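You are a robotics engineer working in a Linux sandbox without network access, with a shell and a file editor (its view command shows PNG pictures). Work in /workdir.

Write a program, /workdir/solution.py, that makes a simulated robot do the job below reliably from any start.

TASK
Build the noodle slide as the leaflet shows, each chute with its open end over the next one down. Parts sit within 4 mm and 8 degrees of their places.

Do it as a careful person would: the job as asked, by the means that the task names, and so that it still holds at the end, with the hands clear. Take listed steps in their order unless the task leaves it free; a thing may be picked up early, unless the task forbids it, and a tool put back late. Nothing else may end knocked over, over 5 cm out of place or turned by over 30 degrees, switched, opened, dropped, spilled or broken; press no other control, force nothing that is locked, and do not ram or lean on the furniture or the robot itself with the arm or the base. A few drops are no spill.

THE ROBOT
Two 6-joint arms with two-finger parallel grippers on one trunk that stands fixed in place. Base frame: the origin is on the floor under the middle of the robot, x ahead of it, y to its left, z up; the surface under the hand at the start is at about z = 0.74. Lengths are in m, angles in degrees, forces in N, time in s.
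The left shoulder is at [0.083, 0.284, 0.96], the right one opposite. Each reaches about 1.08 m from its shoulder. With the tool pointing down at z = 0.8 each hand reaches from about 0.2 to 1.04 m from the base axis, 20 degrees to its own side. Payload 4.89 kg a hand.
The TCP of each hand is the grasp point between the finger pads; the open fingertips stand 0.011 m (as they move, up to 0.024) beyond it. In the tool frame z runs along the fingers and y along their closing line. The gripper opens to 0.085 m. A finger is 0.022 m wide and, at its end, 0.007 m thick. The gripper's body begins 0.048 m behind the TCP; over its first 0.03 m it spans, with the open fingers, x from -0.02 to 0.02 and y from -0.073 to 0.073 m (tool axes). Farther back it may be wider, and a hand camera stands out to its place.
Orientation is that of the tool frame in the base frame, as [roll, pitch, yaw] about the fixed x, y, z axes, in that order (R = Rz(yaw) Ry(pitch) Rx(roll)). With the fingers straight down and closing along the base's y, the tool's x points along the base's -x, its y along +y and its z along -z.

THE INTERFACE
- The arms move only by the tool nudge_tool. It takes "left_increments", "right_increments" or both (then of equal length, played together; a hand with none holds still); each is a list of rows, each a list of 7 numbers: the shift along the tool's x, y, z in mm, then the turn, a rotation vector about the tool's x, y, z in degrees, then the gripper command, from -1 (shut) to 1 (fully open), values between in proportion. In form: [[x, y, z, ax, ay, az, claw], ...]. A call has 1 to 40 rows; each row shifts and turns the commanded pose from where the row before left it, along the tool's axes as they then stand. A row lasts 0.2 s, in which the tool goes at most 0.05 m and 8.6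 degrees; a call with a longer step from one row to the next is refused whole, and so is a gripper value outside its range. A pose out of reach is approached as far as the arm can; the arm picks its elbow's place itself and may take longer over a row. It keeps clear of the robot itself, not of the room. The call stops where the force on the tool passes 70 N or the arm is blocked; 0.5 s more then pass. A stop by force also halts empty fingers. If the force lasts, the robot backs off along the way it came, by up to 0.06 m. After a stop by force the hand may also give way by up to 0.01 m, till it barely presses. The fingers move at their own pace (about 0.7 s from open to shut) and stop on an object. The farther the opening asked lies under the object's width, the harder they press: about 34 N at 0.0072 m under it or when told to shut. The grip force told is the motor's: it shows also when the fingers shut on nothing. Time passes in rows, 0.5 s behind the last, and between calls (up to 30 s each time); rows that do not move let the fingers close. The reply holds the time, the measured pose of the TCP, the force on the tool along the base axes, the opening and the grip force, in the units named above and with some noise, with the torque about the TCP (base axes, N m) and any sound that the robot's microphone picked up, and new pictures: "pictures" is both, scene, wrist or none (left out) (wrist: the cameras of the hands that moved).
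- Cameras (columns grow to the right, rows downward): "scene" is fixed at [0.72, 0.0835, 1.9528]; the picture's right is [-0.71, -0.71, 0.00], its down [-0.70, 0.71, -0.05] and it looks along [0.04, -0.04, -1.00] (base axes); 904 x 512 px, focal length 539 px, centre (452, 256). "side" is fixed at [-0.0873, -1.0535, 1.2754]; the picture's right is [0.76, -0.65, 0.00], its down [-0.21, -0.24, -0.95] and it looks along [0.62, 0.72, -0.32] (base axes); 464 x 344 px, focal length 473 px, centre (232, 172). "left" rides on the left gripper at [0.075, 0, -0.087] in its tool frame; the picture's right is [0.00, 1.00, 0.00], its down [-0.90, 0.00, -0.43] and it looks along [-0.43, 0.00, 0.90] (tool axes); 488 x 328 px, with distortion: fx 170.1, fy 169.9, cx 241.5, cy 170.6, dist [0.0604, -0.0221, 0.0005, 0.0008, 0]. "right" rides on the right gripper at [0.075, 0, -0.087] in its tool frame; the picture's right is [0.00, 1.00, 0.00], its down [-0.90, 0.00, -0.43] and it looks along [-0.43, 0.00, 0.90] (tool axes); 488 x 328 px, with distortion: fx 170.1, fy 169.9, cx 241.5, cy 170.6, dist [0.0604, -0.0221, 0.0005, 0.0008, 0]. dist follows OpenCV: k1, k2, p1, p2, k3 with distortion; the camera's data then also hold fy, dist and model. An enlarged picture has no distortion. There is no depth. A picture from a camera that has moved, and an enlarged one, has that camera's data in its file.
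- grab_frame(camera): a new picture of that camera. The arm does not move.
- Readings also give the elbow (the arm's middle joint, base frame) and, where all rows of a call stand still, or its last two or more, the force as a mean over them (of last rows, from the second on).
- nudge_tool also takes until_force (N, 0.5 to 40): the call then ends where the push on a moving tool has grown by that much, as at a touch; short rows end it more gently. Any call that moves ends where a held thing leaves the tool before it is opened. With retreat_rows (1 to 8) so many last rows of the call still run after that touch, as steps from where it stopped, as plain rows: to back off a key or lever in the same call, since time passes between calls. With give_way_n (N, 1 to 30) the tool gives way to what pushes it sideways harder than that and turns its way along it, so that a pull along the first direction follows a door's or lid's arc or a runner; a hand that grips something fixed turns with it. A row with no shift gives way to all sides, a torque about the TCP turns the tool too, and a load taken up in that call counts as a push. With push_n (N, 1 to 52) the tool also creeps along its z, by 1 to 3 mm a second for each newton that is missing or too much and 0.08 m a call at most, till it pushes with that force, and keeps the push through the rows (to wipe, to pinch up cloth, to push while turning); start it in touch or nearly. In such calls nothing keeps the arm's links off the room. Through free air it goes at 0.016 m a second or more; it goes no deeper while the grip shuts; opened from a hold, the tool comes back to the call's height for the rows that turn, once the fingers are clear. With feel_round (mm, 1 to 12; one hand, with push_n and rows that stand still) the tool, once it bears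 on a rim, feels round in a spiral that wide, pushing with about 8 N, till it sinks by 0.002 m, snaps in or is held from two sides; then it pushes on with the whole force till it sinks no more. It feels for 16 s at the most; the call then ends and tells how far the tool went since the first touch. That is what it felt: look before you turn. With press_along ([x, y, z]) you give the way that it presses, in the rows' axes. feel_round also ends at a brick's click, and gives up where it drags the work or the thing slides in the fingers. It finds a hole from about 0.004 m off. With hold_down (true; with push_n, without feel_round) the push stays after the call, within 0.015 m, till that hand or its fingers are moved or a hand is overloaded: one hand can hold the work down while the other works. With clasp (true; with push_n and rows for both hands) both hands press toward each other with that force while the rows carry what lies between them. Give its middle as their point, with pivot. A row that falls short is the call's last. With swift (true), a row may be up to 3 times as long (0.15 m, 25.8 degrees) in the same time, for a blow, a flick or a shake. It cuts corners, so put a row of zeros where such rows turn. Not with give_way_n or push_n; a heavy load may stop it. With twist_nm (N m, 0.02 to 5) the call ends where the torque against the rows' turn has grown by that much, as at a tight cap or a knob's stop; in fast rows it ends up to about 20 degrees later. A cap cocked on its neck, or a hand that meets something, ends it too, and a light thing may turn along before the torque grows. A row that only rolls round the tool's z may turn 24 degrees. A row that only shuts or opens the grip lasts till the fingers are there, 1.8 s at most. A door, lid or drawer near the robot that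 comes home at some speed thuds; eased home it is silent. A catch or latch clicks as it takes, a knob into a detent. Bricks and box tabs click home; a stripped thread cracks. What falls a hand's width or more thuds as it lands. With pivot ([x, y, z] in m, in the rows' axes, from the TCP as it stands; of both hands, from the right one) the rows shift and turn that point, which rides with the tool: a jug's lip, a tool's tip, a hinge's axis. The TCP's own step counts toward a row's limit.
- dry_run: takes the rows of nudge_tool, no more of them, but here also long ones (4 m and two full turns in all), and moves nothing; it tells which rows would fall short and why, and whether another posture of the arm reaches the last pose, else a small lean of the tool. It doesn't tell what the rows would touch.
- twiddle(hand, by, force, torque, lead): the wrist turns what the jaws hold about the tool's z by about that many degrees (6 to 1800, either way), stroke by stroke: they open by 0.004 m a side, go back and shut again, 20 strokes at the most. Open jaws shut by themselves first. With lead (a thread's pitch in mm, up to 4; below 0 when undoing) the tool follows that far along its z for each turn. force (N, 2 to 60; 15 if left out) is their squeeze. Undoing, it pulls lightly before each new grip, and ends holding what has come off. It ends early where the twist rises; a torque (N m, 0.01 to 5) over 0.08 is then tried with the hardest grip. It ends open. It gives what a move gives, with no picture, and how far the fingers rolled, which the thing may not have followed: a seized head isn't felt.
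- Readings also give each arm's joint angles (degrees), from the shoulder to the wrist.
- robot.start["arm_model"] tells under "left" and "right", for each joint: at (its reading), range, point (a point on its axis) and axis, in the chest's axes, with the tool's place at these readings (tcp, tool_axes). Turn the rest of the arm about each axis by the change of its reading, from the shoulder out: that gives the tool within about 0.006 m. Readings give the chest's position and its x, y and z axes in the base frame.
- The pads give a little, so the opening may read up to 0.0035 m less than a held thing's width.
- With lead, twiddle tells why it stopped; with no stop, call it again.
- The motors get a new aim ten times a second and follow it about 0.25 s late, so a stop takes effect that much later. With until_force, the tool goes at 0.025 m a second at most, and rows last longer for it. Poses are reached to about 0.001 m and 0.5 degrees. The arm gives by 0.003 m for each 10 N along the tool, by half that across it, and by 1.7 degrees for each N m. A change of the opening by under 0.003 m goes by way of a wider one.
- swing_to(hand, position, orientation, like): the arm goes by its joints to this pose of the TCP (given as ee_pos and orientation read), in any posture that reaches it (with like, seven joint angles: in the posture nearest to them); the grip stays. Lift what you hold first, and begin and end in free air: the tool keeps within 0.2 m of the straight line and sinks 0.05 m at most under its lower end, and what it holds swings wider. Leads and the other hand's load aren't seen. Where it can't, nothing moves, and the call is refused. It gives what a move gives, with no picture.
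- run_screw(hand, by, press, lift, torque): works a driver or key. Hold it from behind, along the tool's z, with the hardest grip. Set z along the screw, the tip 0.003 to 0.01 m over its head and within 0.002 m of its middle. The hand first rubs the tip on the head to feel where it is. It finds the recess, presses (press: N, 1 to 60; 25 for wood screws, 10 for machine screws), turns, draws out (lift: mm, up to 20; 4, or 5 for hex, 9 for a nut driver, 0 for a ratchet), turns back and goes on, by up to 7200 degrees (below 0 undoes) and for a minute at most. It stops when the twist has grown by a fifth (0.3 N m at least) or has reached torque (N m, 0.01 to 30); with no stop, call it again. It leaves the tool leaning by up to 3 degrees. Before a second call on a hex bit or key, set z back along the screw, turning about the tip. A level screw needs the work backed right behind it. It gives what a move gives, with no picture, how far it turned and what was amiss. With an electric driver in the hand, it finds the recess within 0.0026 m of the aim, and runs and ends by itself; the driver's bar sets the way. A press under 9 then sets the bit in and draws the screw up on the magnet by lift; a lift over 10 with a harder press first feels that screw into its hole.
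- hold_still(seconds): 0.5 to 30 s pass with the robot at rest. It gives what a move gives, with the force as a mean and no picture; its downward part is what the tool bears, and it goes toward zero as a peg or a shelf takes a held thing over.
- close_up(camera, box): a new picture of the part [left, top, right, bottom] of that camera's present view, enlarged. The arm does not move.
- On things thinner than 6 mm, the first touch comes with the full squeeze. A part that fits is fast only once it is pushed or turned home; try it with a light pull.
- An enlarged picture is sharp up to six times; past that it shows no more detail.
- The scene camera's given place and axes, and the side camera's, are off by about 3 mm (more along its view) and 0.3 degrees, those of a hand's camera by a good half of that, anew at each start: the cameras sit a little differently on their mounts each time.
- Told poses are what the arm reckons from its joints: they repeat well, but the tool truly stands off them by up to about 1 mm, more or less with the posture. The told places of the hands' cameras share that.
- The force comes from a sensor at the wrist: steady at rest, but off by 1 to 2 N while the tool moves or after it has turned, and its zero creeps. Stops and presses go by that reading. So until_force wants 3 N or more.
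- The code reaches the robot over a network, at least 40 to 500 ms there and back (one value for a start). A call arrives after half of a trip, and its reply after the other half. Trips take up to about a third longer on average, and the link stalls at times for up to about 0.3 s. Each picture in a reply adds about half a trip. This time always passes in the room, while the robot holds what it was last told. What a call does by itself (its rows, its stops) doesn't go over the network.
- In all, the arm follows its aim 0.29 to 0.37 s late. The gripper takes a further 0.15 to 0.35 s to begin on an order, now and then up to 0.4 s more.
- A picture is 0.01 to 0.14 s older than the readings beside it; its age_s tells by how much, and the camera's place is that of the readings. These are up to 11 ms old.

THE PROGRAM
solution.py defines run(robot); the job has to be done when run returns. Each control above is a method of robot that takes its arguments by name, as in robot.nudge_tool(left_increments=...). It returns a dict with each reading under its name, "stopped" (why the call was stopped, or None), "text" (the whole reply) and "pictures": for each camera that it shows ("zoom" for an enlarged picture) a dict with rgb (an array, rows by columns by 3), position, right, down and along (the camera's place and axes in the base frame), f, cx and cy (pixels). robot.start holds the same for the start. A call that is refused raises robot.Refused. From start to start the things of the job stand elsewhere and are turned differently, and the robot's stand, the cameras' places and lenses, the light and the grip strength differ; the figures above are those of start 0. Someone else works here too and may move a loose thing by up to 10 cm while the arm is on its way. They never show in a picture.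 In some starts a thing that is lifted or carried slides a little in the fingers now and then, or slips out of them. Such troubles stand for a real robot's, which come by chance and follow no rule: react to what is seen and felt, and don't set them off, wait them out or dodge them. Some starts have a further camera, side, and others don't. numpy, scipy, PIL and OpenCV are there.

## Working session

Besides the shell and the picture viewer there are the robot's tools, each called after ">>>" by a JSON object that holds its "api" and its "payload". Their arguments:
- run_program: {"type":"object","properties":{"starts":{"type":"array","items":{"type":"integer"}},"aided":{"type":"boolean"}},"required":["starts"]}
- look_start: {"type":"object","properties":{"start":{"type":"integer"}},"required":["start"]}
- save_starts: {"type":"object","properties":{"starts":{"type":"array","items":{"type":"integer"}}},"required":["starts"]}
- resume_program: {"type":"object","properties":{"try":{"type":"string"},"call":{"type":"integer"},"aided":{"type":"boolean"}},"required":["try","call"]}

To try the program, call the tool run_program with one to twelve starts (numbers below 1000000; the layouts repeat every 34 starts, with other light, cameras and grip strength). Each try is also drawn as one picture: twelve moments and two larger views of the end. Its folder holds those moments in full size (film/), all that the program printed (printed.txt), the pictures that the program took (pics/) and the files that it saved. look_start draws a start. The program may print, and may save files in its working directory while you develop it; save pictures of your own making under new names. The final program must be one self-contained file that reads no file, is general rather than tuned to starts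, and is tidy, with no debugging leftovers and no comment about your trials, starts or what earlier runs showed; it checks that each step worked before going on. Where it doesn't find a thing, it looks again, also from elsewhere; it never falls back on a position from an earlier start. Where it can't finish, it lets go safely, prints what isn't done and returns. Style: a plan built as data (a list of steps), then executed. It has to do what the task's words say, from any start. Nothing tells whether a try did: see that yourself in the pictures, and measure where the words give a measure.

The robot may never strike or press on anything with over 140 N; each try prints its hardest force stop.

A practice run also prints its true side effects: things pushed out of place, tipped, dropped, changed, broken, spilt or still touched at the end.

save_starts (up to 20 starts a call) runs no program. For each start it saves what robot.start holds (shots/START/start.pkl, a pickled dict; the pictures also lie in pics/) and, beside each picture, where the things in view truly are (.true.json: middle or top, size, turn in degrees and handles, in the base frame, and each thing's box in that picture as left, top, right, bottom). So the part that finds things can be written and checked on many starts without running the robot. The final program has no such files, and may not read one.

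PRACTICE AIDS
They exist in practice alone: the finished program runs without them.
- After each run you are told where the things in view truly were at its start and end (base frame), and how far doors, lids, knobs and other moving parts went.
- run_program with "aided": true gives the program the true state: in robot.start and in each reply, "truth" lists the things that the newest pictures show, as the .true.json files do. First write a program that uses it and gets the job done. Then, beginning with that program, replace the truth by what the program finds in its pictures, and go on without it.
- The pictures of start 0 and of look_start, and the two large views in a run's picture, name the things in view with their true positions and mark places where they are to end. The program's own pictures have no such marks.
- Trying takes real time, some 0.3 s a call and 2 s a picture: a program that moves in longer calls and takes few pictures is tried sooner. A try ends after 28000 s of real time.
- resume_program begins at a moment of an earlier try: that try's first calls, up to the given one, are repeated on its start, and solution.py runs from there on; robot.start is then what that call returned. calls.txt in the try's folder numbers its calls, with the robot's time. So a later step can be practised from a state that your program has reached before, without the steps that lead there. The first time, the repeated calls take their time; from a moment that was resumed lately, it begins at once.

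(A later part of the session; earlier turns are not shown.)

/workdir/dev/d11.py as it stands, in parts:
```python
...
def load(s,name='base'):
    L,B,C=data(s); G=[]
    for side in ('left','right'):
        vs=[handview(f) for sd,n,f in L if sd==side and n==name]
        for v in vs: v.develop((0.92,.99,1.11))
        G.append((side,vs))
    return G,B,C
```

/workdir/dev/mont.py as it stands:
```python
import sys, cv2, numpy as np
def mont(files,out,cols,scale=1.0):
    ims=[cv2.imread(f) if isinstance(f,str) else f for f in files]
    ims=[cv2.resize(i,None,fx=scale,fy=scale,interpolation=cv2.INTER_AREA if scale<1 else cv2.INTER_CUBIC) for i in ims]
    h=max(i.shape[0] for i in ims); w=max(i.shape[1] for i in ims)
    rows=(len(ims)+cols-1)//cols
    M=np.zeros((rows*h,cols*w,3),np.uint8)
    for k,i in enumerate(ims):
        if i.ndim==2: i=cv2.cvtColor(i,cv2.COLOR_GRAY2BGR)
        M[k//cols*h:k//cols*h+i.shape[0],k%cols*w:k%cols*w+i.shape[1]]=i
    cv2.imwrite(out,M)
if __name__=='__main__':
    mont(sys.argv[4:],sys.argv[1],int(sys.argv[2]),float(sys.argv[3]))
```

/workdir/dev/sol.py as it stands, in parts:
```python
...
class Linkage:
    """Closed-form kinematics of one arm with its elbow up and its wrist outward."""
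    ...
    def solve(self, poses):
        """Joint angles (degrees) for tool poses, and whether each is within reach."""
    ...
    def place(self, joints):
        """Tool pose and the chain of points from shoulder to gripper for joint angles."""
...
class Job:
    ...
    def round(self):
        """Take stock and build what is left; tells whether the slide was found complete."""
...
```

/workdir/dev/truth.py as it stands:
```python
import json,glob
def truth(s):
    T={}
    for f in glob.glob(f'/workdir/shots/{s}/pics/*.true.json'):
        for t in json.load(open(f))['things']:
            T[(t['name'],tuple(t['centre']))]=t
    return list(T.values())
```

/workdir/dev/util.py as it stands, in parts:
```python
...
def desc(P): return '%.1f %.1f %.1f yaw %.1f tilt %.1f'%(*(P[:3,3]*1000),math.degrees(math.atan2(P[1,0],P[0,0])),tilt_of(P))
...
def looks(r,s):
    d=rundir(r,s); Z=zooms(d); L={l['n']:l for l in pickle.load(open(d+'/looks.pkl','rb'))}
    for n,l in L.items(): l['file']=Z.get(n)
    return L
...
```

```bash
cd /workdir && cat src/22_robot.py src/50_plan.py
```

```text
# ---------------------------------------------------------------- the robot's own geometry

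def finger_tip(opening):
    """How far the fingertips stand beyond the TCP."""
    return (math.sqrt(57 ** 2 - (opening / MM / 2 - 5.7) ** 2) - 32.5) * MM


class Gripper:
    """Fingers, palm and camera in the tool frame, as six-sided bodies."""
    made = {}

    @classmethod
    def at(cls, opening):
        key = round(opening / MM)
        if key not in cls.made:
            cls.made[key] = cls(key)
        return cls.made[key]

    def __init__(self, opening):
        y, z = opening / 2, finger_tip(opening * MM) / MM
        elbow = -68 - 0.3 * max(opening - 26, 0)
        finger = [(11, [(y, z), (y + 7, z), (y + 7, z - 37), (y, z - 37)]),
                  (8, [(y + 7, z - 6), (y + 13, z - 6), (y + 14, z - 37), (y + 7, z - 37)]),
                  (18, [(y + 1, z - 36), (y + 15, z - 36), (20, -80), (6, -74)]),
                  (14, [(y + 13, z - 32), (y + 33, z - 42), (73, elbow), (38, -88)])]
        bodies = [solid([[(x, side * b, c) for b, c in section] for x in (-half, half)], DARK)
                  for half, section in finger for side in (-1, 1)]
        bodies += [solid([oblong(-15, 15, -24, 24, -47), oblong(-28, 28, -43, 43, -82)], DARK),
                   block(-30, 30, -43, 43, -100, -82), block(-58, -30, -18, 18, -122, -81),
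                   solid([oblong(66, 98, -15, 15, -83), oblong(30, 98, -15, 15, -122)], DARK)]
        self.faces = np.concatenate([faces for faces, _ in bodies[:-1]])
        self.hulls = [np.unique(faces.reshape(-1, 3), axis=0) for faces, _ in bodies]
        self.corners = np.concatenate(self.hulls)
        planes = []
        for (faces, _), hull in zip(bodies, self.hulls):
            normals = unit(np.cross(faces[:, 1] - faces[:, 0], faces[:, 2] - faces[:, 0]))
            normals = np.resize(np.unique(normals.round(4), axis=0), (6, 3))
            planes.append(np.c_[normals, -(hull @ normals.T).max(0)])
        self.planes = np.array(planes).transpose(2, 1, 0).reshape(4, -1).astype(np.float32)

    def distances(self, points):
        """Least distance of any of the points from each body."""
        heights = points.astype(np.float32) @ self.planes[:3] + self.planes[3]
        return heights.reshape(-1, 6, len(self.hulls)).max(1).min(0, initial=1.0)


class Linkage:
    """Closed-form kinematics of one arm with its elbow up and its wrist outward."""

    def __init__(self, start, side):
        model = start['arm_model'][side]
        points, across = np.array(model['point']), np.array(model['axis'][1])
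        flat = points - np.outer((points - points[0]) @ across, across)
        self.sign = 1 if side == 'left' else -1
        self.root = np.array(start['chest position']) + points[0]
        self.upper, self.fore = np.linalg.norm(flat[[3, 4]] - flat[[1, 3]], axis=1)
        self.link = abs((points[6] - points[4]) @ model['axis'][5])
        self.offset = (points[5] - points[0]) @ across
        self.length = (np.array(model['tcp']) - points[5]) @ model['tool_axes'][2]
        self.limits = np.array(model['range'])[[0, 1, 3, 4, 5, 6]] + (4, -4)
        self.limits[2, 0], self.limits[4] = 12, (25, 155)

    def solve(self, poses):
        """Joint angles (degrees) for tool poses, and whether each is within reach."""
        x_tool, z_tool = poses[..., :3, 0], poses[..., :3, 2]
        wrist = poses[..., :3, 3] - self.length * z_tool - self.root
        radial = np.sqrt(np.maximum(wrist[..., 0] ** 2 + wrist[..., 1] ** 2 - self.offset ** 2, 1e-6))
        pan = np.arctan2(wrist[..., 1], wrist[..., 0]) - np.arctan2(self.offset, radial)
        out = np.stack([np.cos(pan), np.sin(pan), 0 * pan], -1)
        across = np.cross(Z_AXIS, out)
        link = unit(np.cross(z_tool, across))
        rise = np.arctan2(link[..., 2], (link * out).sum(-1))
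        x, z = radial - self.link * np.cos(rise), wrist[..., 2] - self.link * np.sin(rise)
        elbow = np.arccos(np.clip((x * x + z * z - self.upper ** 2 - self.fore ** 2)
                                  / (2 * self.upper * self.fore), -1, 1))
        lift = np.arctan2(x, z) - np.arctan2(self.fore * np.sin(elbow), self.upper + self.fore * np.cos(elbow))
        sway = np.arcsin(np.clip((z_tool * across).sum(-1), -1, 1))
        roll = np.arctan2((np.cross(link, x_tool) * z_tool).sum(-1), -(link * x_tool).sum(-1))
        joints = np.degrees(np.stack([-self.sign * pan, lift, elbow, lift + elbow + rise,
                                      math.pi / 2 + self.sign * sway, self.sign * roll], -1))
        return joints, ((joints >= self.limits[:, 0]) & (joints <= self.limits[:, 1])).all(-1)

    def place(self, joints):
        """Tool pose and the chain of points from shoulder to gripper for joint angles."""
        pan, lift, elbow, pitch, sway, roll = np.radians(joints)
        out = np.array([math.cos(pan), -self.sign * math.sin(pan), 0])
        across = np.array([-out[1], out[0], 0])
        upper, fore, link = (out * math.sin(a) + Z_AXIS * math.cos(a)
                             for a in (lift, lift + elbow, lift + elbow - pitch + math.pi / 2))
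        down = Z_AXIS * -(link @ out) + out * link[2]
        z_tool = down * math.sin(sway) - self.sign * across * math.cos(sway)
        side = across * math.sin(sway) + self.sign * down * math.cos(sway)
        x_tool = -link * math.cos(roll) - self.sign * side * math.sin(roll)
        y_tool = side * math.cos(roll) - self.sign * link * math.sin(roll)
        chain = np.cumsum([self.root + self.offset * across, self.upper * upper, -self.offset * across,
                           self.fore * fore, self.offset * across, self.link * link,
                           (self.length - 0.11) * z_tool], axis=0)
        pose = np.eye(4)
        pose[:3] = np.array([x_tool, y_tool, z_tool, chain[5] + self.length * z_tool]).T
        return pose, chain



# ---------------------------------------------------------------- keeping clear, and choosing grips

LOW = TABLE + 17 * MM  # above the rims and pegs of the trays
BACKED_OFF = shift(0, 0, -75 * MM)


class Obstacles:
    """The surfaces of things, to measure how clear of them an arm stays."""

    def __init__(self, things):
        points = np.concatenate([carry(t.pose, t.shape.cloud) for t in things] + [np.full((1, 3), 9.0)])
        self.points = points[points[:, 2] > TABLE + 8 * MM].astype(np.float32)
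        self.tree = cKDTree(self.points)

    def distance(self, points):
        return self.tree.query(points, distance_upper_bound=0.15)[0].min()

    def clearance(self, arm, joints, opening, load=None, floor=LOW):
        """The least gap, up to 30 mm, of the arm, its gripper and the load (a thing in the tool's frame)."""
        pose, chain = arm.linkage.place(joints)
        gripper = Gripper.at(opening)
        local = carry(inverse(pose).astype(np.float32), self.points)
        near = (np.abs(local[:, 0] - 0.02) < 0.11) & (np.abs(local[:, 1]) < 0.105) & (np.abs(local[:, 2] + 0.05) < 0.105)
        balls = np.linspace(chain[2:-1], chain[3:], 5).reshape(-1, 3)
        gaps = [30 * MM, gripper.distances(local[near]).min(), carry(pose, gripper.corners)[:, 2].min() - floor,
                self.tree.query(balls, distance_upper_bound=0.1)[0].min() - 0.058, balls[:, 2].min() - 0.058 - LOW]
        if load is not None:
            points = carry(pose @ load.local, load.shape.cloud[::3])
            gaps += [self.tree.query(points, distance_upper_bound=0.03)[0].min(), points[:, 2].min() - LOW]
        return min(gaps)

    def allow(self, arm, pose, opening, margin, load=None, floor=LOW):
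        joints, reached = arm.linkage.solve(pose)
        return reached and self.clearance(arm, joints, opening, load, floor) >= margin


def sweep(arm, stops, stride, degrees):
    """Joint angles in small steps from stop to stop."""
    path = []
    for a, b in zip(stops, stops[1:]):
        poses = [arm.linkage.place(joints)[0] for joints in np.linspace(a, b, 5)]
        distance, angle = np.max([gap(p, q) for p, q in zip(poses, poses[1:])], axis=0)
        path += list(np.linspace(a, b, 1 + math.ceil(4.4 * max(distance / stride, angle / degrees, 0.01)))[1:])
    return path


def raised(arm, pose, height, inward):
    """Joint angles above a pose, drawn toward the shoulder at least as far as the reach demands."""
    toward = unit((arm.linkage.root - pose[:3, 3]) * (1, 1, 0))
    poses = np.array([shift(*(toward * d + Z_AXIS * max(height - pose[2, 3], 0))) @ pose
                      for d in inward + np.arange(0, 0.2, 0.01)])
    joints, reached = arm.linkage.solve(poses)
    return joints[reached.argmax()]


def route(arm, obstacles, goal):
    """The stops, as joint angles, of the lowest clear way to a pose, or None."""
    ends = (arm.pose, goal)
    first, last = (arm.linkage.solve(pose)[0] for pose in ends)
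    opening = arm.width if arm.load else max(arm.opening, arm.width)
    slack = [obstacles.clearance(arm, joints, opening, arm.load) - 2 * MM for joints in (first, last)]

    def clear(joints, care):
        pose = arm.linkage.place(joints)[0]
        margin = care * min(18 * MM, *(s / care + 0.12 * gap(pose, end)[0] for s, end in zip(slack, ends)))
        return obstacles.clearance(arm, joints, opening, arm.load) >= margin

    for care, inward, height in itertools.product((1, 0.3), (0, 0.06, 0.15), np.arange(0.75, 1.16, 0.03)):
        if height > min(pose[2, 3] for pose in ends) or height < 0.76:
            stops = [first, *(raised(arm, pose, height, inward) for pose in ends), last]
            path = sweep(arm, stops, 12 * MM, 5)
            if all(clear(joints, care) for k in range(4) for joints in path[k::4]):
                return stops
    return None


def awkwardness(arm, tools, rise):
    """A cost for each tool pose; infinite unless it, and the poses above and behind it, are in reach."""
    joints, reached = arm.linkage.solve(tools)
    for other in (shift(0, 0, rise) @ tools, tools @ BACKED_OFF):
        near, also = arm.linkage.solve(other)
        reached &= also & (np.abs(near - joints).max(-1) < 60)
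        joints[..., 2] = np.minimum(joints[..., 2], near[..., 2])
    slant = np.degrees(np.arccos(np.clip(-tools[..., 2, 2], -1, 1)))
    cost = (slant / 35) ** 2 + (np.maximum(35 - joints[..., 2], 0) / 12) ** 2
    cost += (np.maximum(np.abs(joints[..., 5]) - 130, 0) / 35) ** 2
    return np.where(reached & (slant < 70), cost, np.inf)


def suits(kind, grip):
    """Whether the gripper has room round the part itself in this grip."""
    if grip.fits is None:
        points = carry(inverse(grip.pose), kind.shape.cloud)
        shut = Gripper.at(grip.width).distances(points)
        grip.fits = (Gripper.at(grip.opening).distances(points).min() > 0.19 * grip.spare
                     and shut[:2].min() > -2.5 * MM and shut[4:].min() > 3 * MM)
    return grip.fits


def has_room(arm, obstacles, kind, pose, grip, headroom):
    """Whether an open hand can come to a part at this pose, shut on it and leave again.

    By a standing part the fingers keep headroom for the rim of a tray."""
    tool = pose @ grip.pose
    lowest = carry(pose, kind.shape.corners)[:, 2].min()
    floor = min(lowest + (headroom if tilt_of(pose) < 25 and lowest > TABLE - 3 * MM else 0), LOW - 2 * MM)
    return (carry(tool, Gripper.at(grip.width).corners)[:, 2].min() > max(floor, TABLE) + 3 * MM
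            and suits(kind, grip)
            and all(obstacles.allow(arm, tool @ shift(0, 0, -back * MM), grip.opening, share * grip.spare,
                                    floor=TABLE - 2 * MM)
                    for back, share in ((0, 0.23), (25, 0.3), (50, 0.4), (75, 0.55))))


class Chooser:
    """Finds the easiest way to take one of some parts and bring it to one of some poses."""

    def __init__(self, takers, arms, obstacles_without, is_bare, banned=(), headroom=10 * MM):
        self.takers, self.arms, self.is_bare, self.banned, self.headroom = takers, arms, is_bare, banned, headroom
        self.obstacles_without = functools.cache(obstacles_without)
        self.checked = {}

    def room(self, arm, part, pose, index):
        key = (arm, part, pose.tobytes(), index)
        if key not in self.checked:
            self.checked[key] = has_room(arm, self.obstacles_without(part), part.kind, pose, part.kind.grips[index],
                                         self.headroom)
        return self.checked[key]

    def costs(self, arm, kind, poses):
        """The cost of each grip at each pose; dearer near tool poses at which something went wrong."""
        tools = poses[:, None] @ kind.grip_poses
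        costs = awkwardness(arm, tools, kind.depth + 15 * MM) + kind.grip_costs / 2
        for pose in self.banned:
            costs += 4 * ((np.abs(tools - pose)[..., :3, :] * (1, 1, 1, 12)).max((-1, -2)) < 0.3)
        return costs

    def taking_costs(self, arm, part):
        joints = arm.linkage.solve(part.pose @ part.kind.grip_poses @ BACKED_OFF)[0]
        return self.costs(arm, part.kind, part.pose[None]) + np.abs(joints - arm.linkage.solve(arm.pose)[0]).max(1) / 250

    def direct(self, parts, goals, limit=16):
        """A carry that takes one of the parts to a goal in one go, or None."""
        rows, pairs = [], list(itertools.product(self.takers, parts))
        for k, (arm, part) in enumerate(pairs):
            costs = self.taking_costs(arm, part) + self.costs(arm, part.kind, goals)
            rows += [(costs[goal, index], k, goal, index) for goal, index in np.argwhere(costs < limit)]
        for cost, k, goal, index in sorted(rows):
            arm, part = pairs[k]
            if self.room(arm, part, part.pose, index) and self.room(arm, part, goals[goal], index):
                return Carry(arm, part, part.kind.grips[index], None)
        return None

    def varied(self, arms, part, poses):
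        """Cost, arm and index of grips with room at any of the poses: the cheapest few of each sort."""
        found, counts = [], collections.Counter()
        for arm in arms:
            costs = self.costs(arm, part.kind, poses)
            for k, index in sorted(np.argwhere(costs < 14).tolist(), key=lambda pair: costs[tuple(pair)])[:2500]:
                grip = part.kind.grips[index]
                sort = (arm, grip.cost, *np.round(2.5 * (poses[k] @ grip.pose)[:2, 2]))
                if counts[sort] < 4 and self.room(arm, part, poses[k], index):
                    counts[sort] += 1
                    found.append((costs[k, index], arm, index))
        return found

    def is_handy(self, part):
        """Whether a part can be taken with ease, in several ways."""
        return sum(cost < 5 for cost, _, _ in self.varied(self.takers, part, part.pose[None])) >= 6

    def relayed(self, part, goals, spots):
        """A carry to a free spot, from where the part can go on to a goal (if any) or at least lies in the open."""
        kind, rise = part.kind, part.kind.depth + 15 * MM
        takes = self.varied(self.takers, part, part.pose[None])
        onward = [] if goals is None else [self.varied(self.arms, part, goals)]
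        toward = (part.pose if goals is None else goals[0])[:3, 3]
        spots = sorted(spots, key=lambda spot: math.dist(spot, toward))[:200]
        for rest in sorted(kind.rests, key=tilt_of) if takes and all(onward) and spots else ():
            if tilt_of(rest) > 1 and not 45 < tilt_of(rest) < tilt_of(part.pose) + 20:
                continue
            centred = shift(*-carry(rest, kind.shape.middle)[:2]) @ rest
            stages = np.array([shift(*spot) @ spin @ centred for spot in spots for spin in turns(Z_AXIS, 15)])
            legs = [takes] + (onward if tilt_of(rest) < 1 else [])
            costs = [np.array([cost + awkwardness(arm, stages @ kind.grip_poses[index], rise)
                               for cost, arm, index in leg]) for leg in legs]
            totals = sum(c.min(0) for c in costs) + np.linalg.norm(stages[:, :3, 3] - toward, axis=1) * 2
            totals += 0.7 * totals.reshape(len(spots), -1).argsort().argsort().ravel()  # try many spots, not many spins
            fitting = (k for k in np.argsort(totals) if np.isfinite(totals[k]) and self.fits_at(part, stages[k]))
            for k in itertools.islice(fitting, 300):
                picks = [next((leg[i] for i in np.argsort(c[:, k])[:25]
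                               if np.isfinite(c[i, k]) and self.room(leg[i][1], part, stages[k], leg[i][2])), None)
                         for leg, c in zip(legs, costs)]
                if all(picks):
                    return Carry(picks[0][1], part, kind.grips[picks[0][2]], stages[k])
        return None

    def fits_at(self, part, pose):
        points = carry(pose, part.shape.cloud[::3])
        return (self.is_bare(points[points[:, 2] < LOW + 3 * MM]).mean() > 0.97
                and self.obstacles_without(part).distance(points) > 15 * MM)


Carry = collections.namedtuple('Carry', 'arm part grip stage')
```

```bash
cd /workdir && ls runs/015_start18 | head; sed -n 358,368p runs/015_start18/calls.txt | cut -c1-600; cat dev/debug.py
```

```text
calls.txt
film
film.png
log.txt
looks.pkl
pics
printed.txt
solution.py
358 686.7 s close_up
359 694.8 s nudge_tool
360 695.1 s close_up
361 701.7 s nudge_tool
362 701.8 s close_up
363 705.6 s nudge_tool
364 705.8 s close_up
365 707.8 s nudge_tool
366 710.3 s nudge_tool
367 710.4 s close_up
368 713.5 s nudge_tool


# ======== development logging (not part of the final program)
import time as _time, traceback as _tb, pickle as _pickle
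_S = {'t': 0, 'n': 0, 'truth': {}, 'force': {}}
def _d(P): return '(%.1f %.1f %.1f y%.1f t%.1f)' % (*(P[:3, 3] * 1000), math.degrees(math.atan2(P[1, 0], P[0, 0])), tilt_of(P))
def _tw(T):
    t = to_twist(T); return '[%.1f %.1f %.1f | %.1f %.1f %.1f]' % (*(t[:3] * 1000), *np.degrees(t[3:]))
_LOG = []; _LOOKS = []
def _log(*a):
    line = ' '.join(['%4d %5.0f' % (_S['n'], _S['t']), *map(str, a)]); _LOG.append(line)
    if a[0] in ('END',): print(line[:150])
    open('log.txt', 'a').write(line + '\n')
class _Robot:
    def __init__(s, r): s._r = r; s.start = r.start; s.Refused = r.Refused
    def __getattr__(s, name):
        f = getattr(s._r, name)
        def g(**k):
            _S['n'] += 1
            r = f(**k); _S['t'] = r.get('time_s', _S['t'])
            for side in ('left', 'right'):
                if side + '_contact_force' in r: _S['force'][side] = r[side + '_contact_force']
            if r.get('truth'): _S['truth'] = r['truth']
            if r.get('stopped') and 'as much as was asked' not in r['stopped']: _log('   stopped:', r['stopped'])
            if 'sound' in r.get('text', '') or 'heard' in r.get('text', ''): _log('   text:', [l for l in r['text'].split('\n') if 'sound' in l or 'heard' in l])
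            return r
        return g
def _true(thing):
    c = [t for t in _S['truth'] or [] if t['name'].endswith(thing.kind.name)]
    if not c: return ''
    t = min(c, key=lambda t: np.linalg.norm(thing.middle - t['centre'])); P = thing.pose
    dy = (math.degrees(math.atan2(P[1, 0], P[0, 0])) - t['yaw'] + 180) % 360 - 180
    if thing.kind.height: dy = (dy + 45) % 90 - 45
    return 'ERR %s y%.1f t%.1f/%d' % (np.round((thing.middle - t['centre']) * 1000, 1), dy, tilt_of(P), t['tilt'])
def _wrap(cls, name, after):
    f = getattr(cls, name)
    def g(self, *a, **k):
        _S['q'] = []; t = _time.process_time(); r = f(self, *a, **k); after(self, r, _time.process_time() - t, *a); return r
    setattr(cls, name, g)
_refine = refine
def refine(*a, **k):
    r = _refine(*a, **k); _S.setdefault('q', []).append(round(float(r[0]), 2)); _S['lastq'] = _S.get('lastq', [])[-3:] + [r]; return r
_wrap(Job, 'survey', lambda s, r, t: _log('survey %.0fs' % t, 'base', _d(s.base.pose), 'leaflet', s.leaflet and _d(s.leaflet.pose), 'missing', [k.name for k in KINDS if s.missing(k)], 'built', len(s.built), 'odd', [(p.kind.name, _d(p.pose)) for p in s.loose if tilt_of(p.pose) > 3]))
_wrap(Job, 'calibrate', lambda s, r, t: _log('mounts', *[_tw(a.mount) for a in s.arms], _tw(s.scene_mount), [a.gains.round(2) for a in s.arms]))
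_wrap(Job, 'choose', lambda s, r, t, *a: _log('  choose %.1fs' % t, r and (r.arm.side, r.part.kind.name, _d(r.part.pose), 'w%d c%.1f slant %.0f' % (r.grip.width * 1000, r.grip.cost, 180 - tilt_of(r.part.pose @ r.grip.pose)), r.stage is not None and _d(r.stage))))
_wrap(Job, 'inspect', lambda s, r, t, arm, p: _log('  inspect', r and len(r), _S['q'], _d(p.pose), _true(p)))
_wrap(Job, 'take', lambda s, r, t, arm, p, g, v: _log('  took w%.1f' % (arm.width * 1000), _tw(p.local @ g.pose)))
_wrap(Job, 'check_hold', lambda s, r, t, arm: _log('  hold', _S['q'][:2], len(_S['q']) > 2 and max(_S['q']), 'w%.1f' % (arm.width * 1000), _tw(arm.load.local @ arm.grip.pose), 'loose', _tw(inverse(arm.pose) @ _S['lastq'][-1][1] @ arm.grip.pose), _true(arm.load)))
_wrap(Job, 'measure_seat', lambda s, r, t, arm, st: _log('  seat', _S['q'], 'base', _d(s.base.pose), r is not None and _tw(inverse(s.base.pose) @ r @ turn(Z_AXIS, -st.facing))))
_wrap(Job, 'lower', lambda s, r, t, arm, goal, d: _log('  lower short %.1f' % (r * 1000), 'off', _tw(inverse(goal) @ arm.load.pose), 'F', _S['force'][arm.side]))
_wrap(Job, 'confirm', lambda s, r, t, arm, st, p: _log('BUILT', st.number, st.kind.name, st.site, _S['q'], _tw(inverse(s.place_of(st)) @ _S['lastq'][-1][1]), _true(p)))
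_wrap(Job, 'audit', lambda s, r, t: _log('audit', _S['q'], len(s.built)))
_wrap(Job, 'put_away', lambda s, r, t, arm: _log('put away'))
_wrap(Job, 'set_down', lambda s, r, t, arm, st: _log('  set down', _d(st)))
_init = Setback.__init__
def _setback(self, *a):
    _init(self, *a); _log('SETBACK', *a, _S.get('q', [])[:4], _S.get('lastq') and _d(_S['lastq'][-1][1]))
Setback.__init__ = _setback
_run = run
def run(robot):
    t = _time.process_time()
    try: _run(_Robot(robot))
    except Exception: _LOG.append(_tb.format_exc()); print(_tb.format_exc()[-500:])
    _log('END', 'cpu %.0f' % (_time.process_time() - t), 'built', len(_S['job'].built))
    open('log.txt', 'w').write('\n'.join(_LOG) + '\n'); _pickle.dump(_LOOKS, open('looks.pkl', 'wb'))
import sys as _sys
_jinit = Job.__init__
def _ji(self, r): _jinit(self, r); _S['job'] = self
Job.__init__ = _ji
_look = Arm.look
def _lk(self, *a, **k):
    v = _look(self, *a, **k); j = _S['job']; f = _sys._getframe(1)
    role = lambda t: 'held' if t.carrier in j.arms else 'loose' if t in j.loose else 'fixed'
    _LOOKS.append(dict(n=_S['n'], by=f.f_code.co_name, side=self.side, width=self.width, mount=self.mount, gains=self.gains, pose=self.pose,
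                       truth=_S['truth'], past=k.get('past_load'), things=[(t.kind.name, t.pose, role(t)) for t in [j.base, j.leaflet, *j.loose, *j.built.values()] if t]))
    return v
Arm.look = _lk
```

```bash
cd /workdir && sed -n 180,198p runs/015_start18/calls.txt | cut -c1-300; cat runs/015_start18/printed.txt | head -20; ls runs/015_start18/pics | sed -n 1,400p | awk -F_ '$1>=180 && $1<=196' | grep png; cat dev/show.py; cat dev/util.py
```

```text
180 345.6 s nudge_tool
181 347.5 s nudge_tool
182 349.4 s nudge_tool
183 349.5 s close_up
184 357.1 s nudge_tool
185 361.5 s nudge_tool
186 361.6 s close_up
187 363.1 s nudge_tool
188 367.4 s nudge_tool
189 367.6 s grab_frame
190 367.8 s close_up
191 368.0 s close_up
192 368.2 s close_up
193 368.4 s close_up
194 368.6 s close_up
195 368.8 s close_up
196 379.4 s nudge_tool
197 379.5 s close_up
198 381.8 s nudge_tool
Setback: the left arm was stopped: stopped in row 2 (left hand): the arm was blocked; the commanded pose is now the measured one
Setback: the chute is not between the fingers
 487   926 END cpu 54 built 16
186_zoom.png
191_zoom.png
194_zoom.png
from util import *
ims=[]
for a in sys.argv[1:]:
    r,s,ns=a.split('/'); L=looks(r,s)
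    for n in ns.split(','):
        lo,hi=map(int,(n.split('-')*2)[:2]); ims+=[overlay(L[k],1.2) for k in sorted(L) if lo<=k<=hi]
mont(ims,'dev/o.png',min(3,len(ims)),1)
import sys,json,glob,importlib,os
sys.path.insert(0,'/workdir/dev')
import numpy as np, cv2
from mont import mont
from truth import truth
src=''.join(open(f).read() for f in sorted(glob.glob('/workdir/src/*.py')))
open('/workdir/dev/sol.py','w').write(src)
import sol
from sol import *
def loadpic(f):
    if not f.startswith('/') and not f.startswith(('runs','shots')):
        r,n=f.split('/'); f=glob.glob(f'/workdir/runs/{int(r):03d}_*/pics/{int(n):03d}_*.png')[0][:-4]
    p=json.load(open(f+'.json')); p['rgb']=cv2.imread(f+'.png')[...,::-1].copy(); return p
def draw(view,items,scale=2,screens=(),crop=None):
    im=cv2.resize(np.clip(view.image[...,::-1]*1.1,0,255).astype('u1'),None,fx=scale,fy=scale,interpolation=cv2.INTER_CUBIC)
    allp=[]
    for shape,pose in items:
        o=Outline(shape,pose,view,screens,most=700)
        px=view.pixels(carry(pose,o.points)); allp.append(px)
        for p in px: cv2.circle(im,tuple(np.rint((p+.5)*scale-.5).astype(int).tolist()),1 if scale>=2 else 0,(255,0,255),-1)
    if crop:
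        px=np.concatenate(allp)
        if len(px):
            c=(px.min(0)+px.max(0))/2*scale; h=max((px.max(0)-px.min(0)).max()*scale/2+15,30)
            im=cv2.resize(cv2.getRectSubPix(im,(int(2*h),int(2*h)),tuple(map(float,c))),(crop,crop),interpolation=cv2.INTER_AREA)
        else: im=np.zeros((crop,crop,3),'u1')
    return im
def at(x,y,z,yaw=0): return shift(x,y,z)@turn(Z_AXIS,yaw)
def desc(P): return '%.1f %.1f %.1f yaw %.1f tilt %.1f'%(*(P[:3,3]*1000),math.degrees(math.atan2(P[1,0],P[0,0])),tilt_of(P))
MOUNT=np.eye(4); MOUNT[:3]=np.array([[0,1,0],[-.9023,0,-.4311],[-.4311,0,.9023],[.075,0,-.087]]).T
def handview(n,w=0.085,mount=np.eye(4)):
    v=View(loadpic(n),mount); v.tool=v.told@inverse(MOUNT); v.w=w
    v.paint(v.blind,Gripper.at(w).hulls[:-1],v.tool); v.blind=cv2.dilate(v.blind,np.ones((3,3),'u1'),iterations=int(v.f*0.003/0.1))
    return v
PAL=np.array([(0,0,0),(0,160,0),(150,230,200),(0,230,255),(0,0,255),(20,50,110),(255,120,0),(70,70,70),(230,230,230),(150,120,170)],'u1')
REGION=np.array([(x,y,0.75) for x in (.62,1.0) for y in (-.55,.55)])
def scene(d,n=4):
    w=loadpic(f'{d}/pics/{n:03d}_scene'); tiles=[loadpic(f'{d}/pics/{k:03d}_zoom') for k in range(n+1,n+10)]
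    v=View(stitch(w,tiles,3)); v.balance(REGION); return v
def topdown(v,img,res=1.0,x=(1.2,.57),y=(.7,-.75)):
    X,Y=np.meshgrid(np.arange(*x,-res*MM),np.arange(*y,-res*MM),indexing='ij')
    return cv2.remap(img,v.pixels(np.stack([X,Y,0*X+.75],-1)).astype('f4'),None,cv2.INTER_NEAREST)
def bgr(v): return np.clip(v.image[...,::-1]*1.1,0,255).astype('u1')
def rundir(r,s=None): return glob.glob(f'/workdir/runs/{int(r):03d}_start{"*" if s is None else s}')[0]
def zooms(d):
    calls=[int(l.split()[0]) for l in open(d+'/calls.txt') if 'close_up' in l]
    fs=sorted(glob.glob(d+'/pics/*_zoom.png'),key=lambda f:int(os.path.basename(f).split('_')[0]))
    return dict(zip(calls[::-1],[f[:-4] for f in fs][::-1]))
import pickle
KN={k.name:k for k in KINDS+[BASE,LEAFLET]}
def looks(r,s):
    d=rundir(r,s); Z=zooms(d); L={l['n']:l for l in pickle.load(open(d+'/looks.pkl','rb'))}
    for n,l in L.items(): l['file']=Z.get(n)
    return L
def replay(l):
    v=View(loadpic(l['file']),l['mount'],l['gains']); v.paint(v.blind,Gripper.at(l['width']).hulls[:-1],l['pose'])
    T=[]
    for name,P,role in l['things']:
        t=Thing(KN[name],P); t.role=role; T.append(t)
        if role=='held' and l['past']: v.paint(v.blind,t.shape.hulls,P)
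    v.blind=cv2.dilate(v.blind,np.ones((3,3)),iterations=round(v.f/60)); return v,T
def overlay(l,scale=1.3):
    v,T=replay(l); im=draw(v,[(t.shape,t.pose) for t in T if t.kind is not LEAFLET],scale,faces_of(T))
    cv2.putText(im,'%d %s %s'%(l['n'],l['by'],l['side']),(4,16),0,.55,(255,255,255),2); return im
def mosaics(r,s):
    d=rundir(r,s); fs=sorted(glob.glob(d+'/pics/*.png'),key=lambda f:int(os.path.basename(f).split('_')[0])); out=[]
    for i,f in enumerate(fs):
        if f.endswith('_scene.png') and i>0 and not os.path.basename(f).startswith('000'):
            w=loadpic(f[:-4]); tiles=[]
            for g in fs[i+1:]:
                if not g.endswith('_zoom.png'): break
                p=json.load(open(g[:-4]+'.json'))
                if abs(p['position'][2]-w['position'][2])>1e-3: break
                tiles.append(loadpic(g[:-4]))
            if tiles:
                v=View(stitch(w,tiles,3)); v.balance(FOREGROUND); yield v
```

```bash
cd /workdir && grep -n -B8 -A8 "SETBACK" runs/015_start34/log.txt | cut -c1-220; echo; grep -n -A3 -B3 "SETBACK\|put away\|set down" runs/015_start37/log.txt | cut -c1-200
```

```text
137- 433   776   hold [0.6, 0.68] 0.69 w29.5 [-0.5 1.6 -0.9 | 3.9 1.8 5.5] loose [-0.6 1.3 -0.7 | 3.1 1.8 4.7] ERR [-1.9  0.9  1.1] y-5.6 t1.9/2
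138- 438   785   lower short 9.8 off [0.0 -0.9 9.8 | -0.1 0.1 -0.1] F [0.2, 0.2, 0.4]
139- 442   788   seat [0.55, 0.55, 0.71] base (878.7 -61.8 739.8 y-89.3 t0.0) [-131.7 80.3 194.0 | -0.0 0.0 0.3]
140- 443   788   hold [0.67, 0.66] False w29.5 [-0.6 1.6 -0.8 | 3.8 1.9 5.5] loose [-0.6 1.3 -0.8 | 3.0 1.9 4.3] ERR [-2.1  0.9  1.3] y-5.6 t0.3/1
141- 448   797   lower short 9.8 off [0.3 -0.4 9.8 | 0.3 -0.1 0.3] F [0.2, 0.6, 0.5]
142- 452   800   seat [0.55, 0.54, 0.71] base (878.5 -61.9 739.8 y-89.3 t0.0) [-132.0 79.9 194.0 | -0.0 -0.0 0.5]
143- 453   800   hold [0.68, 0.69] False w29.5 [-0.6 1.5 -0.7 | 3.7 1.8 5.5] loose [-0.5 1.3 -0.7 | 3.2 1.6 4.8] ERR [-1.9  0.7  0.3] y-5.6 t0.5/1
144- 458   810   lower short 1.3 off [-0.2 -0.6 1.3 | -0.2 -0.3 0.1] F [-0.3, -0.2, 1.2]
145: 466   825 SETBACK the spout does not sit on the first peg [0.73, 0.64] (957.1 71.5 934.3 y-82.6 t0.9)
146- 476   832 audit [0.78, 0.87, 0.81, 0.81, 0.43, 0.7, 0.53] 15
147- 476   832 survey 2s base (877.5 -61.6 740.1 y-89.5 t0.0) leaflet (1019.4 -38.1 744.7 y1.3 t1.3) missing [] built 15 odd []
148- 476   832   choose 0.0s ('left', 'spout', '(956.9 71.0 933.8 y-88.8 t0.0)', 'w30 c0.0 slant 30', False)
149- 478   843   inspect 1 [0.64] (958.3 70.1 933.1 y-82.4 t0.0) ERR [ 1.4 -1.  -0.9] y0.6 t0.0/0
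150- 478   843   choose 0.0s ('left', 'spout', '(958.3 70.1 933.1 y-82.4 t0.0)', 'w30 c0.0 slant 30', False)
151- 486   857   took w29.5 [0.5 0.0 0.4 | -0.0 0.2 0.3]
152- 489   859   seat [0.51, 0.5, 0.7] base (878.4 -61.4 739.9 y-89.3 t0.0) [-131.4 80.5 194.0 | -0.0 -0.0 1.1]
153- 490   859   hold [0.64, 0.66] False w29.5 [-0.3 0.0 -0.6 | -0.0 0.0 -0.4] loose [0.2 0.2 -1.5 | 0.9 -0.5 1.2] ERR [-0.1 -0.3  0.2] y-0.2 t0.4/1

6-  57    83   took w4.0 [0.5 0.0 0.6 | -0.0 0.0 -0.1]
7-  59    90   hold [0.65, 0.66] False w4.0 [1.1 0.3 -0.2 | -0.1 -0.3 0.5] loose [2.7 -0.4 -2.9 | -1.2 -0.3 -0.1] ERR [ 0.1 -2.1  0. ] y-0.9 t0.4/0
8-  63    96   lower short -0.2 off [0.1 0.7 -0.2 | 0.1 0.1 0.3] F [-0.8, 0.2, 1.8]
9:  66   102   set down (1009.2 -426.1 740.0 y-15.0 t0.0)
10-  66   102   choose 0.5s ('left', 'long post', '(995.0 188.5 741.9 y-9.5 t0.1)', 'w26 c0.0 slant 15', '(1005.0 515.0 740.0 y0.0 t0.0)')
11-  69   121   inspect 1 [0.73, 0.74] (993.2 191.5 739.3 y43.0 t0.1) ERR [ 0.2 -0.5 -0.7] y-1.0 t0.1/0
12-  69   121   choose 0.4s ('left', 'long post', '(993.2 191.5 739.3 y43.0 t0.1)', 'w26 c0.0 slant 15', '(1005.0 515.0 740.0 y60.0 t0.0)')
13-  77   135   took w25.6 [0.2 0.0 0.1 | 0.3 -0.0 -0.0]
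14-  79   140   hold [0.82, 0.82] False w25.6 [-0.4 0.1 0.3 | 0.1 0.2 -0.4] loose [-0.8 0.1 0.8 | -0.0 0.5 -0.8] ERR [ 0.1  0.3 -0.8] y0.6 t0.5/0
15-  83   147   lower short -0.2 off [0.6 0.2 -0.2 | -0.3 -0.3 0.1] F [-0.1, 0.4, 0.8]
16:  86   153   set down (1005.0 515.0 740.0 y60.0 t0.0)
17-  86   153   choose 0.1s ('right', 'water wheel', '(903.9 -343.3 763.9 y-91.0 t0.1)', 'w48 c0.0 slant 0', False)
18-  89   166   inspect 1 [0.71, 0.72] (906.3 -341.1 767.6 y-90.5 t0.0) ERR [ 1.3 -1.1 -1.4] y-0.5 t0.0/11
19-  89   166   choose 0.0s ('right', 'water wheel', '(906.3 -341.1 767.6 y-90.5 t0.0)', 'w48 c0.0 slant 0', False)
--
25- 109   203   choose 0.0s ('left', 'cup', '(925.8 432.1 742.9 y1.8 t0.1)', 'w6 c0.0 slant 8', False)
26- 112   218   inspect 1 [0.46, 0.72] (920.2 433.4 743.9 y2.3 t0.1) 
27- 112   218   choose 0.0s ('left', 'cup', '(920.2 433.4 743.9 y2.3 t0.1)', 'w6 c0.0 slant 8', False)
28: 115   222 SETBACK the cup is not between the fingers [] (920.2 433.4 743.9 y2.3 t0.1)
29- 131   248 audit [0.69, 0.04] 1
30- 131   248 survey 3s base (837.1 67.1 740.2 y-91.1 t0.0) leaflet (1046.2 56.9 739.9 y3.1 t0.1) missing [] built 1 odd []
31- 131   248   choose 0.0s ('left', 'cup', '(908.6 364.0 742.5 y2.3 t0.0)', 'w6 c0.0 slant 8', False)
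--
138- 459   876   took w39.6 [-0.2 -0.0 -0.1 | 0.0 -0.0 -0.1]
139- 462   887   hold [0.22, 0.74] 0.76 w40.0 [6.5 -0.1 10.0 | 1.4 -17.2 0.3] loose [6.4 -0.4 10.7 | 0.4 -16.1 0.5] ERR [ 1.4 -1.3  1.3] y-0.2 t17.4/16
140- 466   894   lower short 1.0 off [0.6 0.2 1.0 | 0.1 -0.2 -0.0] F [-0.9, -0.1, 3.9]
141: 469   900   set down (667.2 151.3 740.0 y-60.0 t0.0)
142- 469   900   choose 0.0s ('left', 'chute', '(667.2 151.3 740.0 y-60.0 t0.0)', 'w40 c0.4 slant 17', False)
143- 472   913   inspect 1 [0.84, 0.85] (666.4 153.4 740.5 y-59.6 t0.2) ERR [-0.8  1.  -0.2] y-0.6 t0.2/0
144- 472   913   choose 0.0s ('left', 'chute', '(666.4 153.4 740.5 y-59.6 t0.2)', 'w40 c0.4 slant 17', False)
--
153- 504   976   took w29.5 [0.6 0.0 0.0 | -0.3 0.1 0.1]
154- 507   988   hold [0.67, 0.68] False w29.5 [-0.1 -0.4 -0.1 | 0.1 0.2 0.1] loose [-0.3 -0.7 -0.1 | -0.2 0.4 -0.2] ERR [ 1.9 -0.  -1.1] y-1.1 t0.3/0
155- 511   995   lower short -0.5 off [0.2 -0.5 -0.5 | -0.1 -0.3 -0.1] F [-0.4, -0.2, 2.2]
156: 514  1000   set down (680.8 199.3 740.0 y75.0 t0.0)
157- 514  1000   choose 0.0s ('left', 'spout', '(680.8 199.3 740.0 y75.0 t0.0)', 'w30 c0.4 slant 15', False)
158- 518  1017   inspect 1 [0.63, 0.63] (680.1 199.0 740.2 y75.3 t0.1) ERR [ 0.2 -0.2  0.2] y-0.7 t0.1/0
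159- 518  1017   choose 0.0s ('left', 'spout', '(680.1 199.0 740.2 y75.3 t0.1)', 'w30 c0.4 slant 15', False)
```

```bash
cd /workdir && cat > dev/t.py <<'E'
from util import *
L=looks(15,18)
import pickle
st=pickle.load(open('shots/18/start.pkl','rb'))
lk=Linkage(st,'left')
print(lk.limits, st['arm_model']['left']['range'])
for n in (183,186,197):
    l=L[n]; print(n,desc(l['pose']),lk.solve(l['pose']))
    print(lk.place(lk.solve(l['pose'])[0])[1].round(3))
E
python3 dev/t.py; ls runs/015_start18/film; python3 dev/show.py 15/18/183,186,197
```

```text
[[-166.  166.]
 [ -91.  108.]
 [  12.  160.]
 [ -62.  269.]
 [  25.  155.]
 [-171.  171.]] [[-170.0, 170.0], [-95.0, 112.0], [0.0, 0.0], [2.0, 164.0], [-66.0, 273.0], [-170.0, 170.0], [-175.0, 175.0]]
183 892.2 -109.8 889.5 yaw -179.4 tilt 164.8 (array([26.36971228, 80.42346428,  0.        , 94.02823912, 96.84833984,
       26.11453585]), np.False_)
[[ 1.000e-03  3.000e-01  9.600e-01]
 [ 3.760e-01  1.140e-01  1.031e+00]
 [ 4.360e-01  2.340e-01  1.031e+00]
 [ 7.820e-01  6.200e-02  1.096e+00]
 [ 7.220e-01 -5.800e-02  1.096e+00]
 [ 8.090e-01 -1.010e-01  1.119e+00]
 [ 8.440e-01 -1.010e-01  9.920e-01]]
186 745.1 539.7 870.6 yaw 131.3 tilt 149.7 (array([-31.36448953,  31.99895327,  97.80995666, 135.62668173,
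        60.19237631, -78.51190172]), np.True_)
[[0.13  0.306 0.96 ]
 [0.322 0.423 1.32 ]
 [0.252 0.537 1.32 ]
 [0.51  0.694 1.069]
 [0.579 0.58  1.069]
 [0.664 0.631 1.08 ]
 [0.708 0.581 0.966]]
197 777.5 282.2 869.6 yaw -159.3 tilt 149.9 (array([  4.46753873,  35.49975637,  98.71548713, 161.85234703,
       102.51288309,  22.16407496]), np.True_)
[[0.05  0.286 0.96 ]
 [0.296 0.267 1.306]
 [0.306 0.401 1.306]
 [0.586 0.379 1.033]
 [0.576 0.245 1.033]
 [0.664 0.238 1.079]
 [0.726 0.262 0.965]]
00_0s.png
01_41s.png
02_78s.png
03_127s.png
04_189s.png
05_240s.png
06_340s.png
07_409s.png
08_568s.png
09_769s.png
10_854s.png
11_928s.png
```

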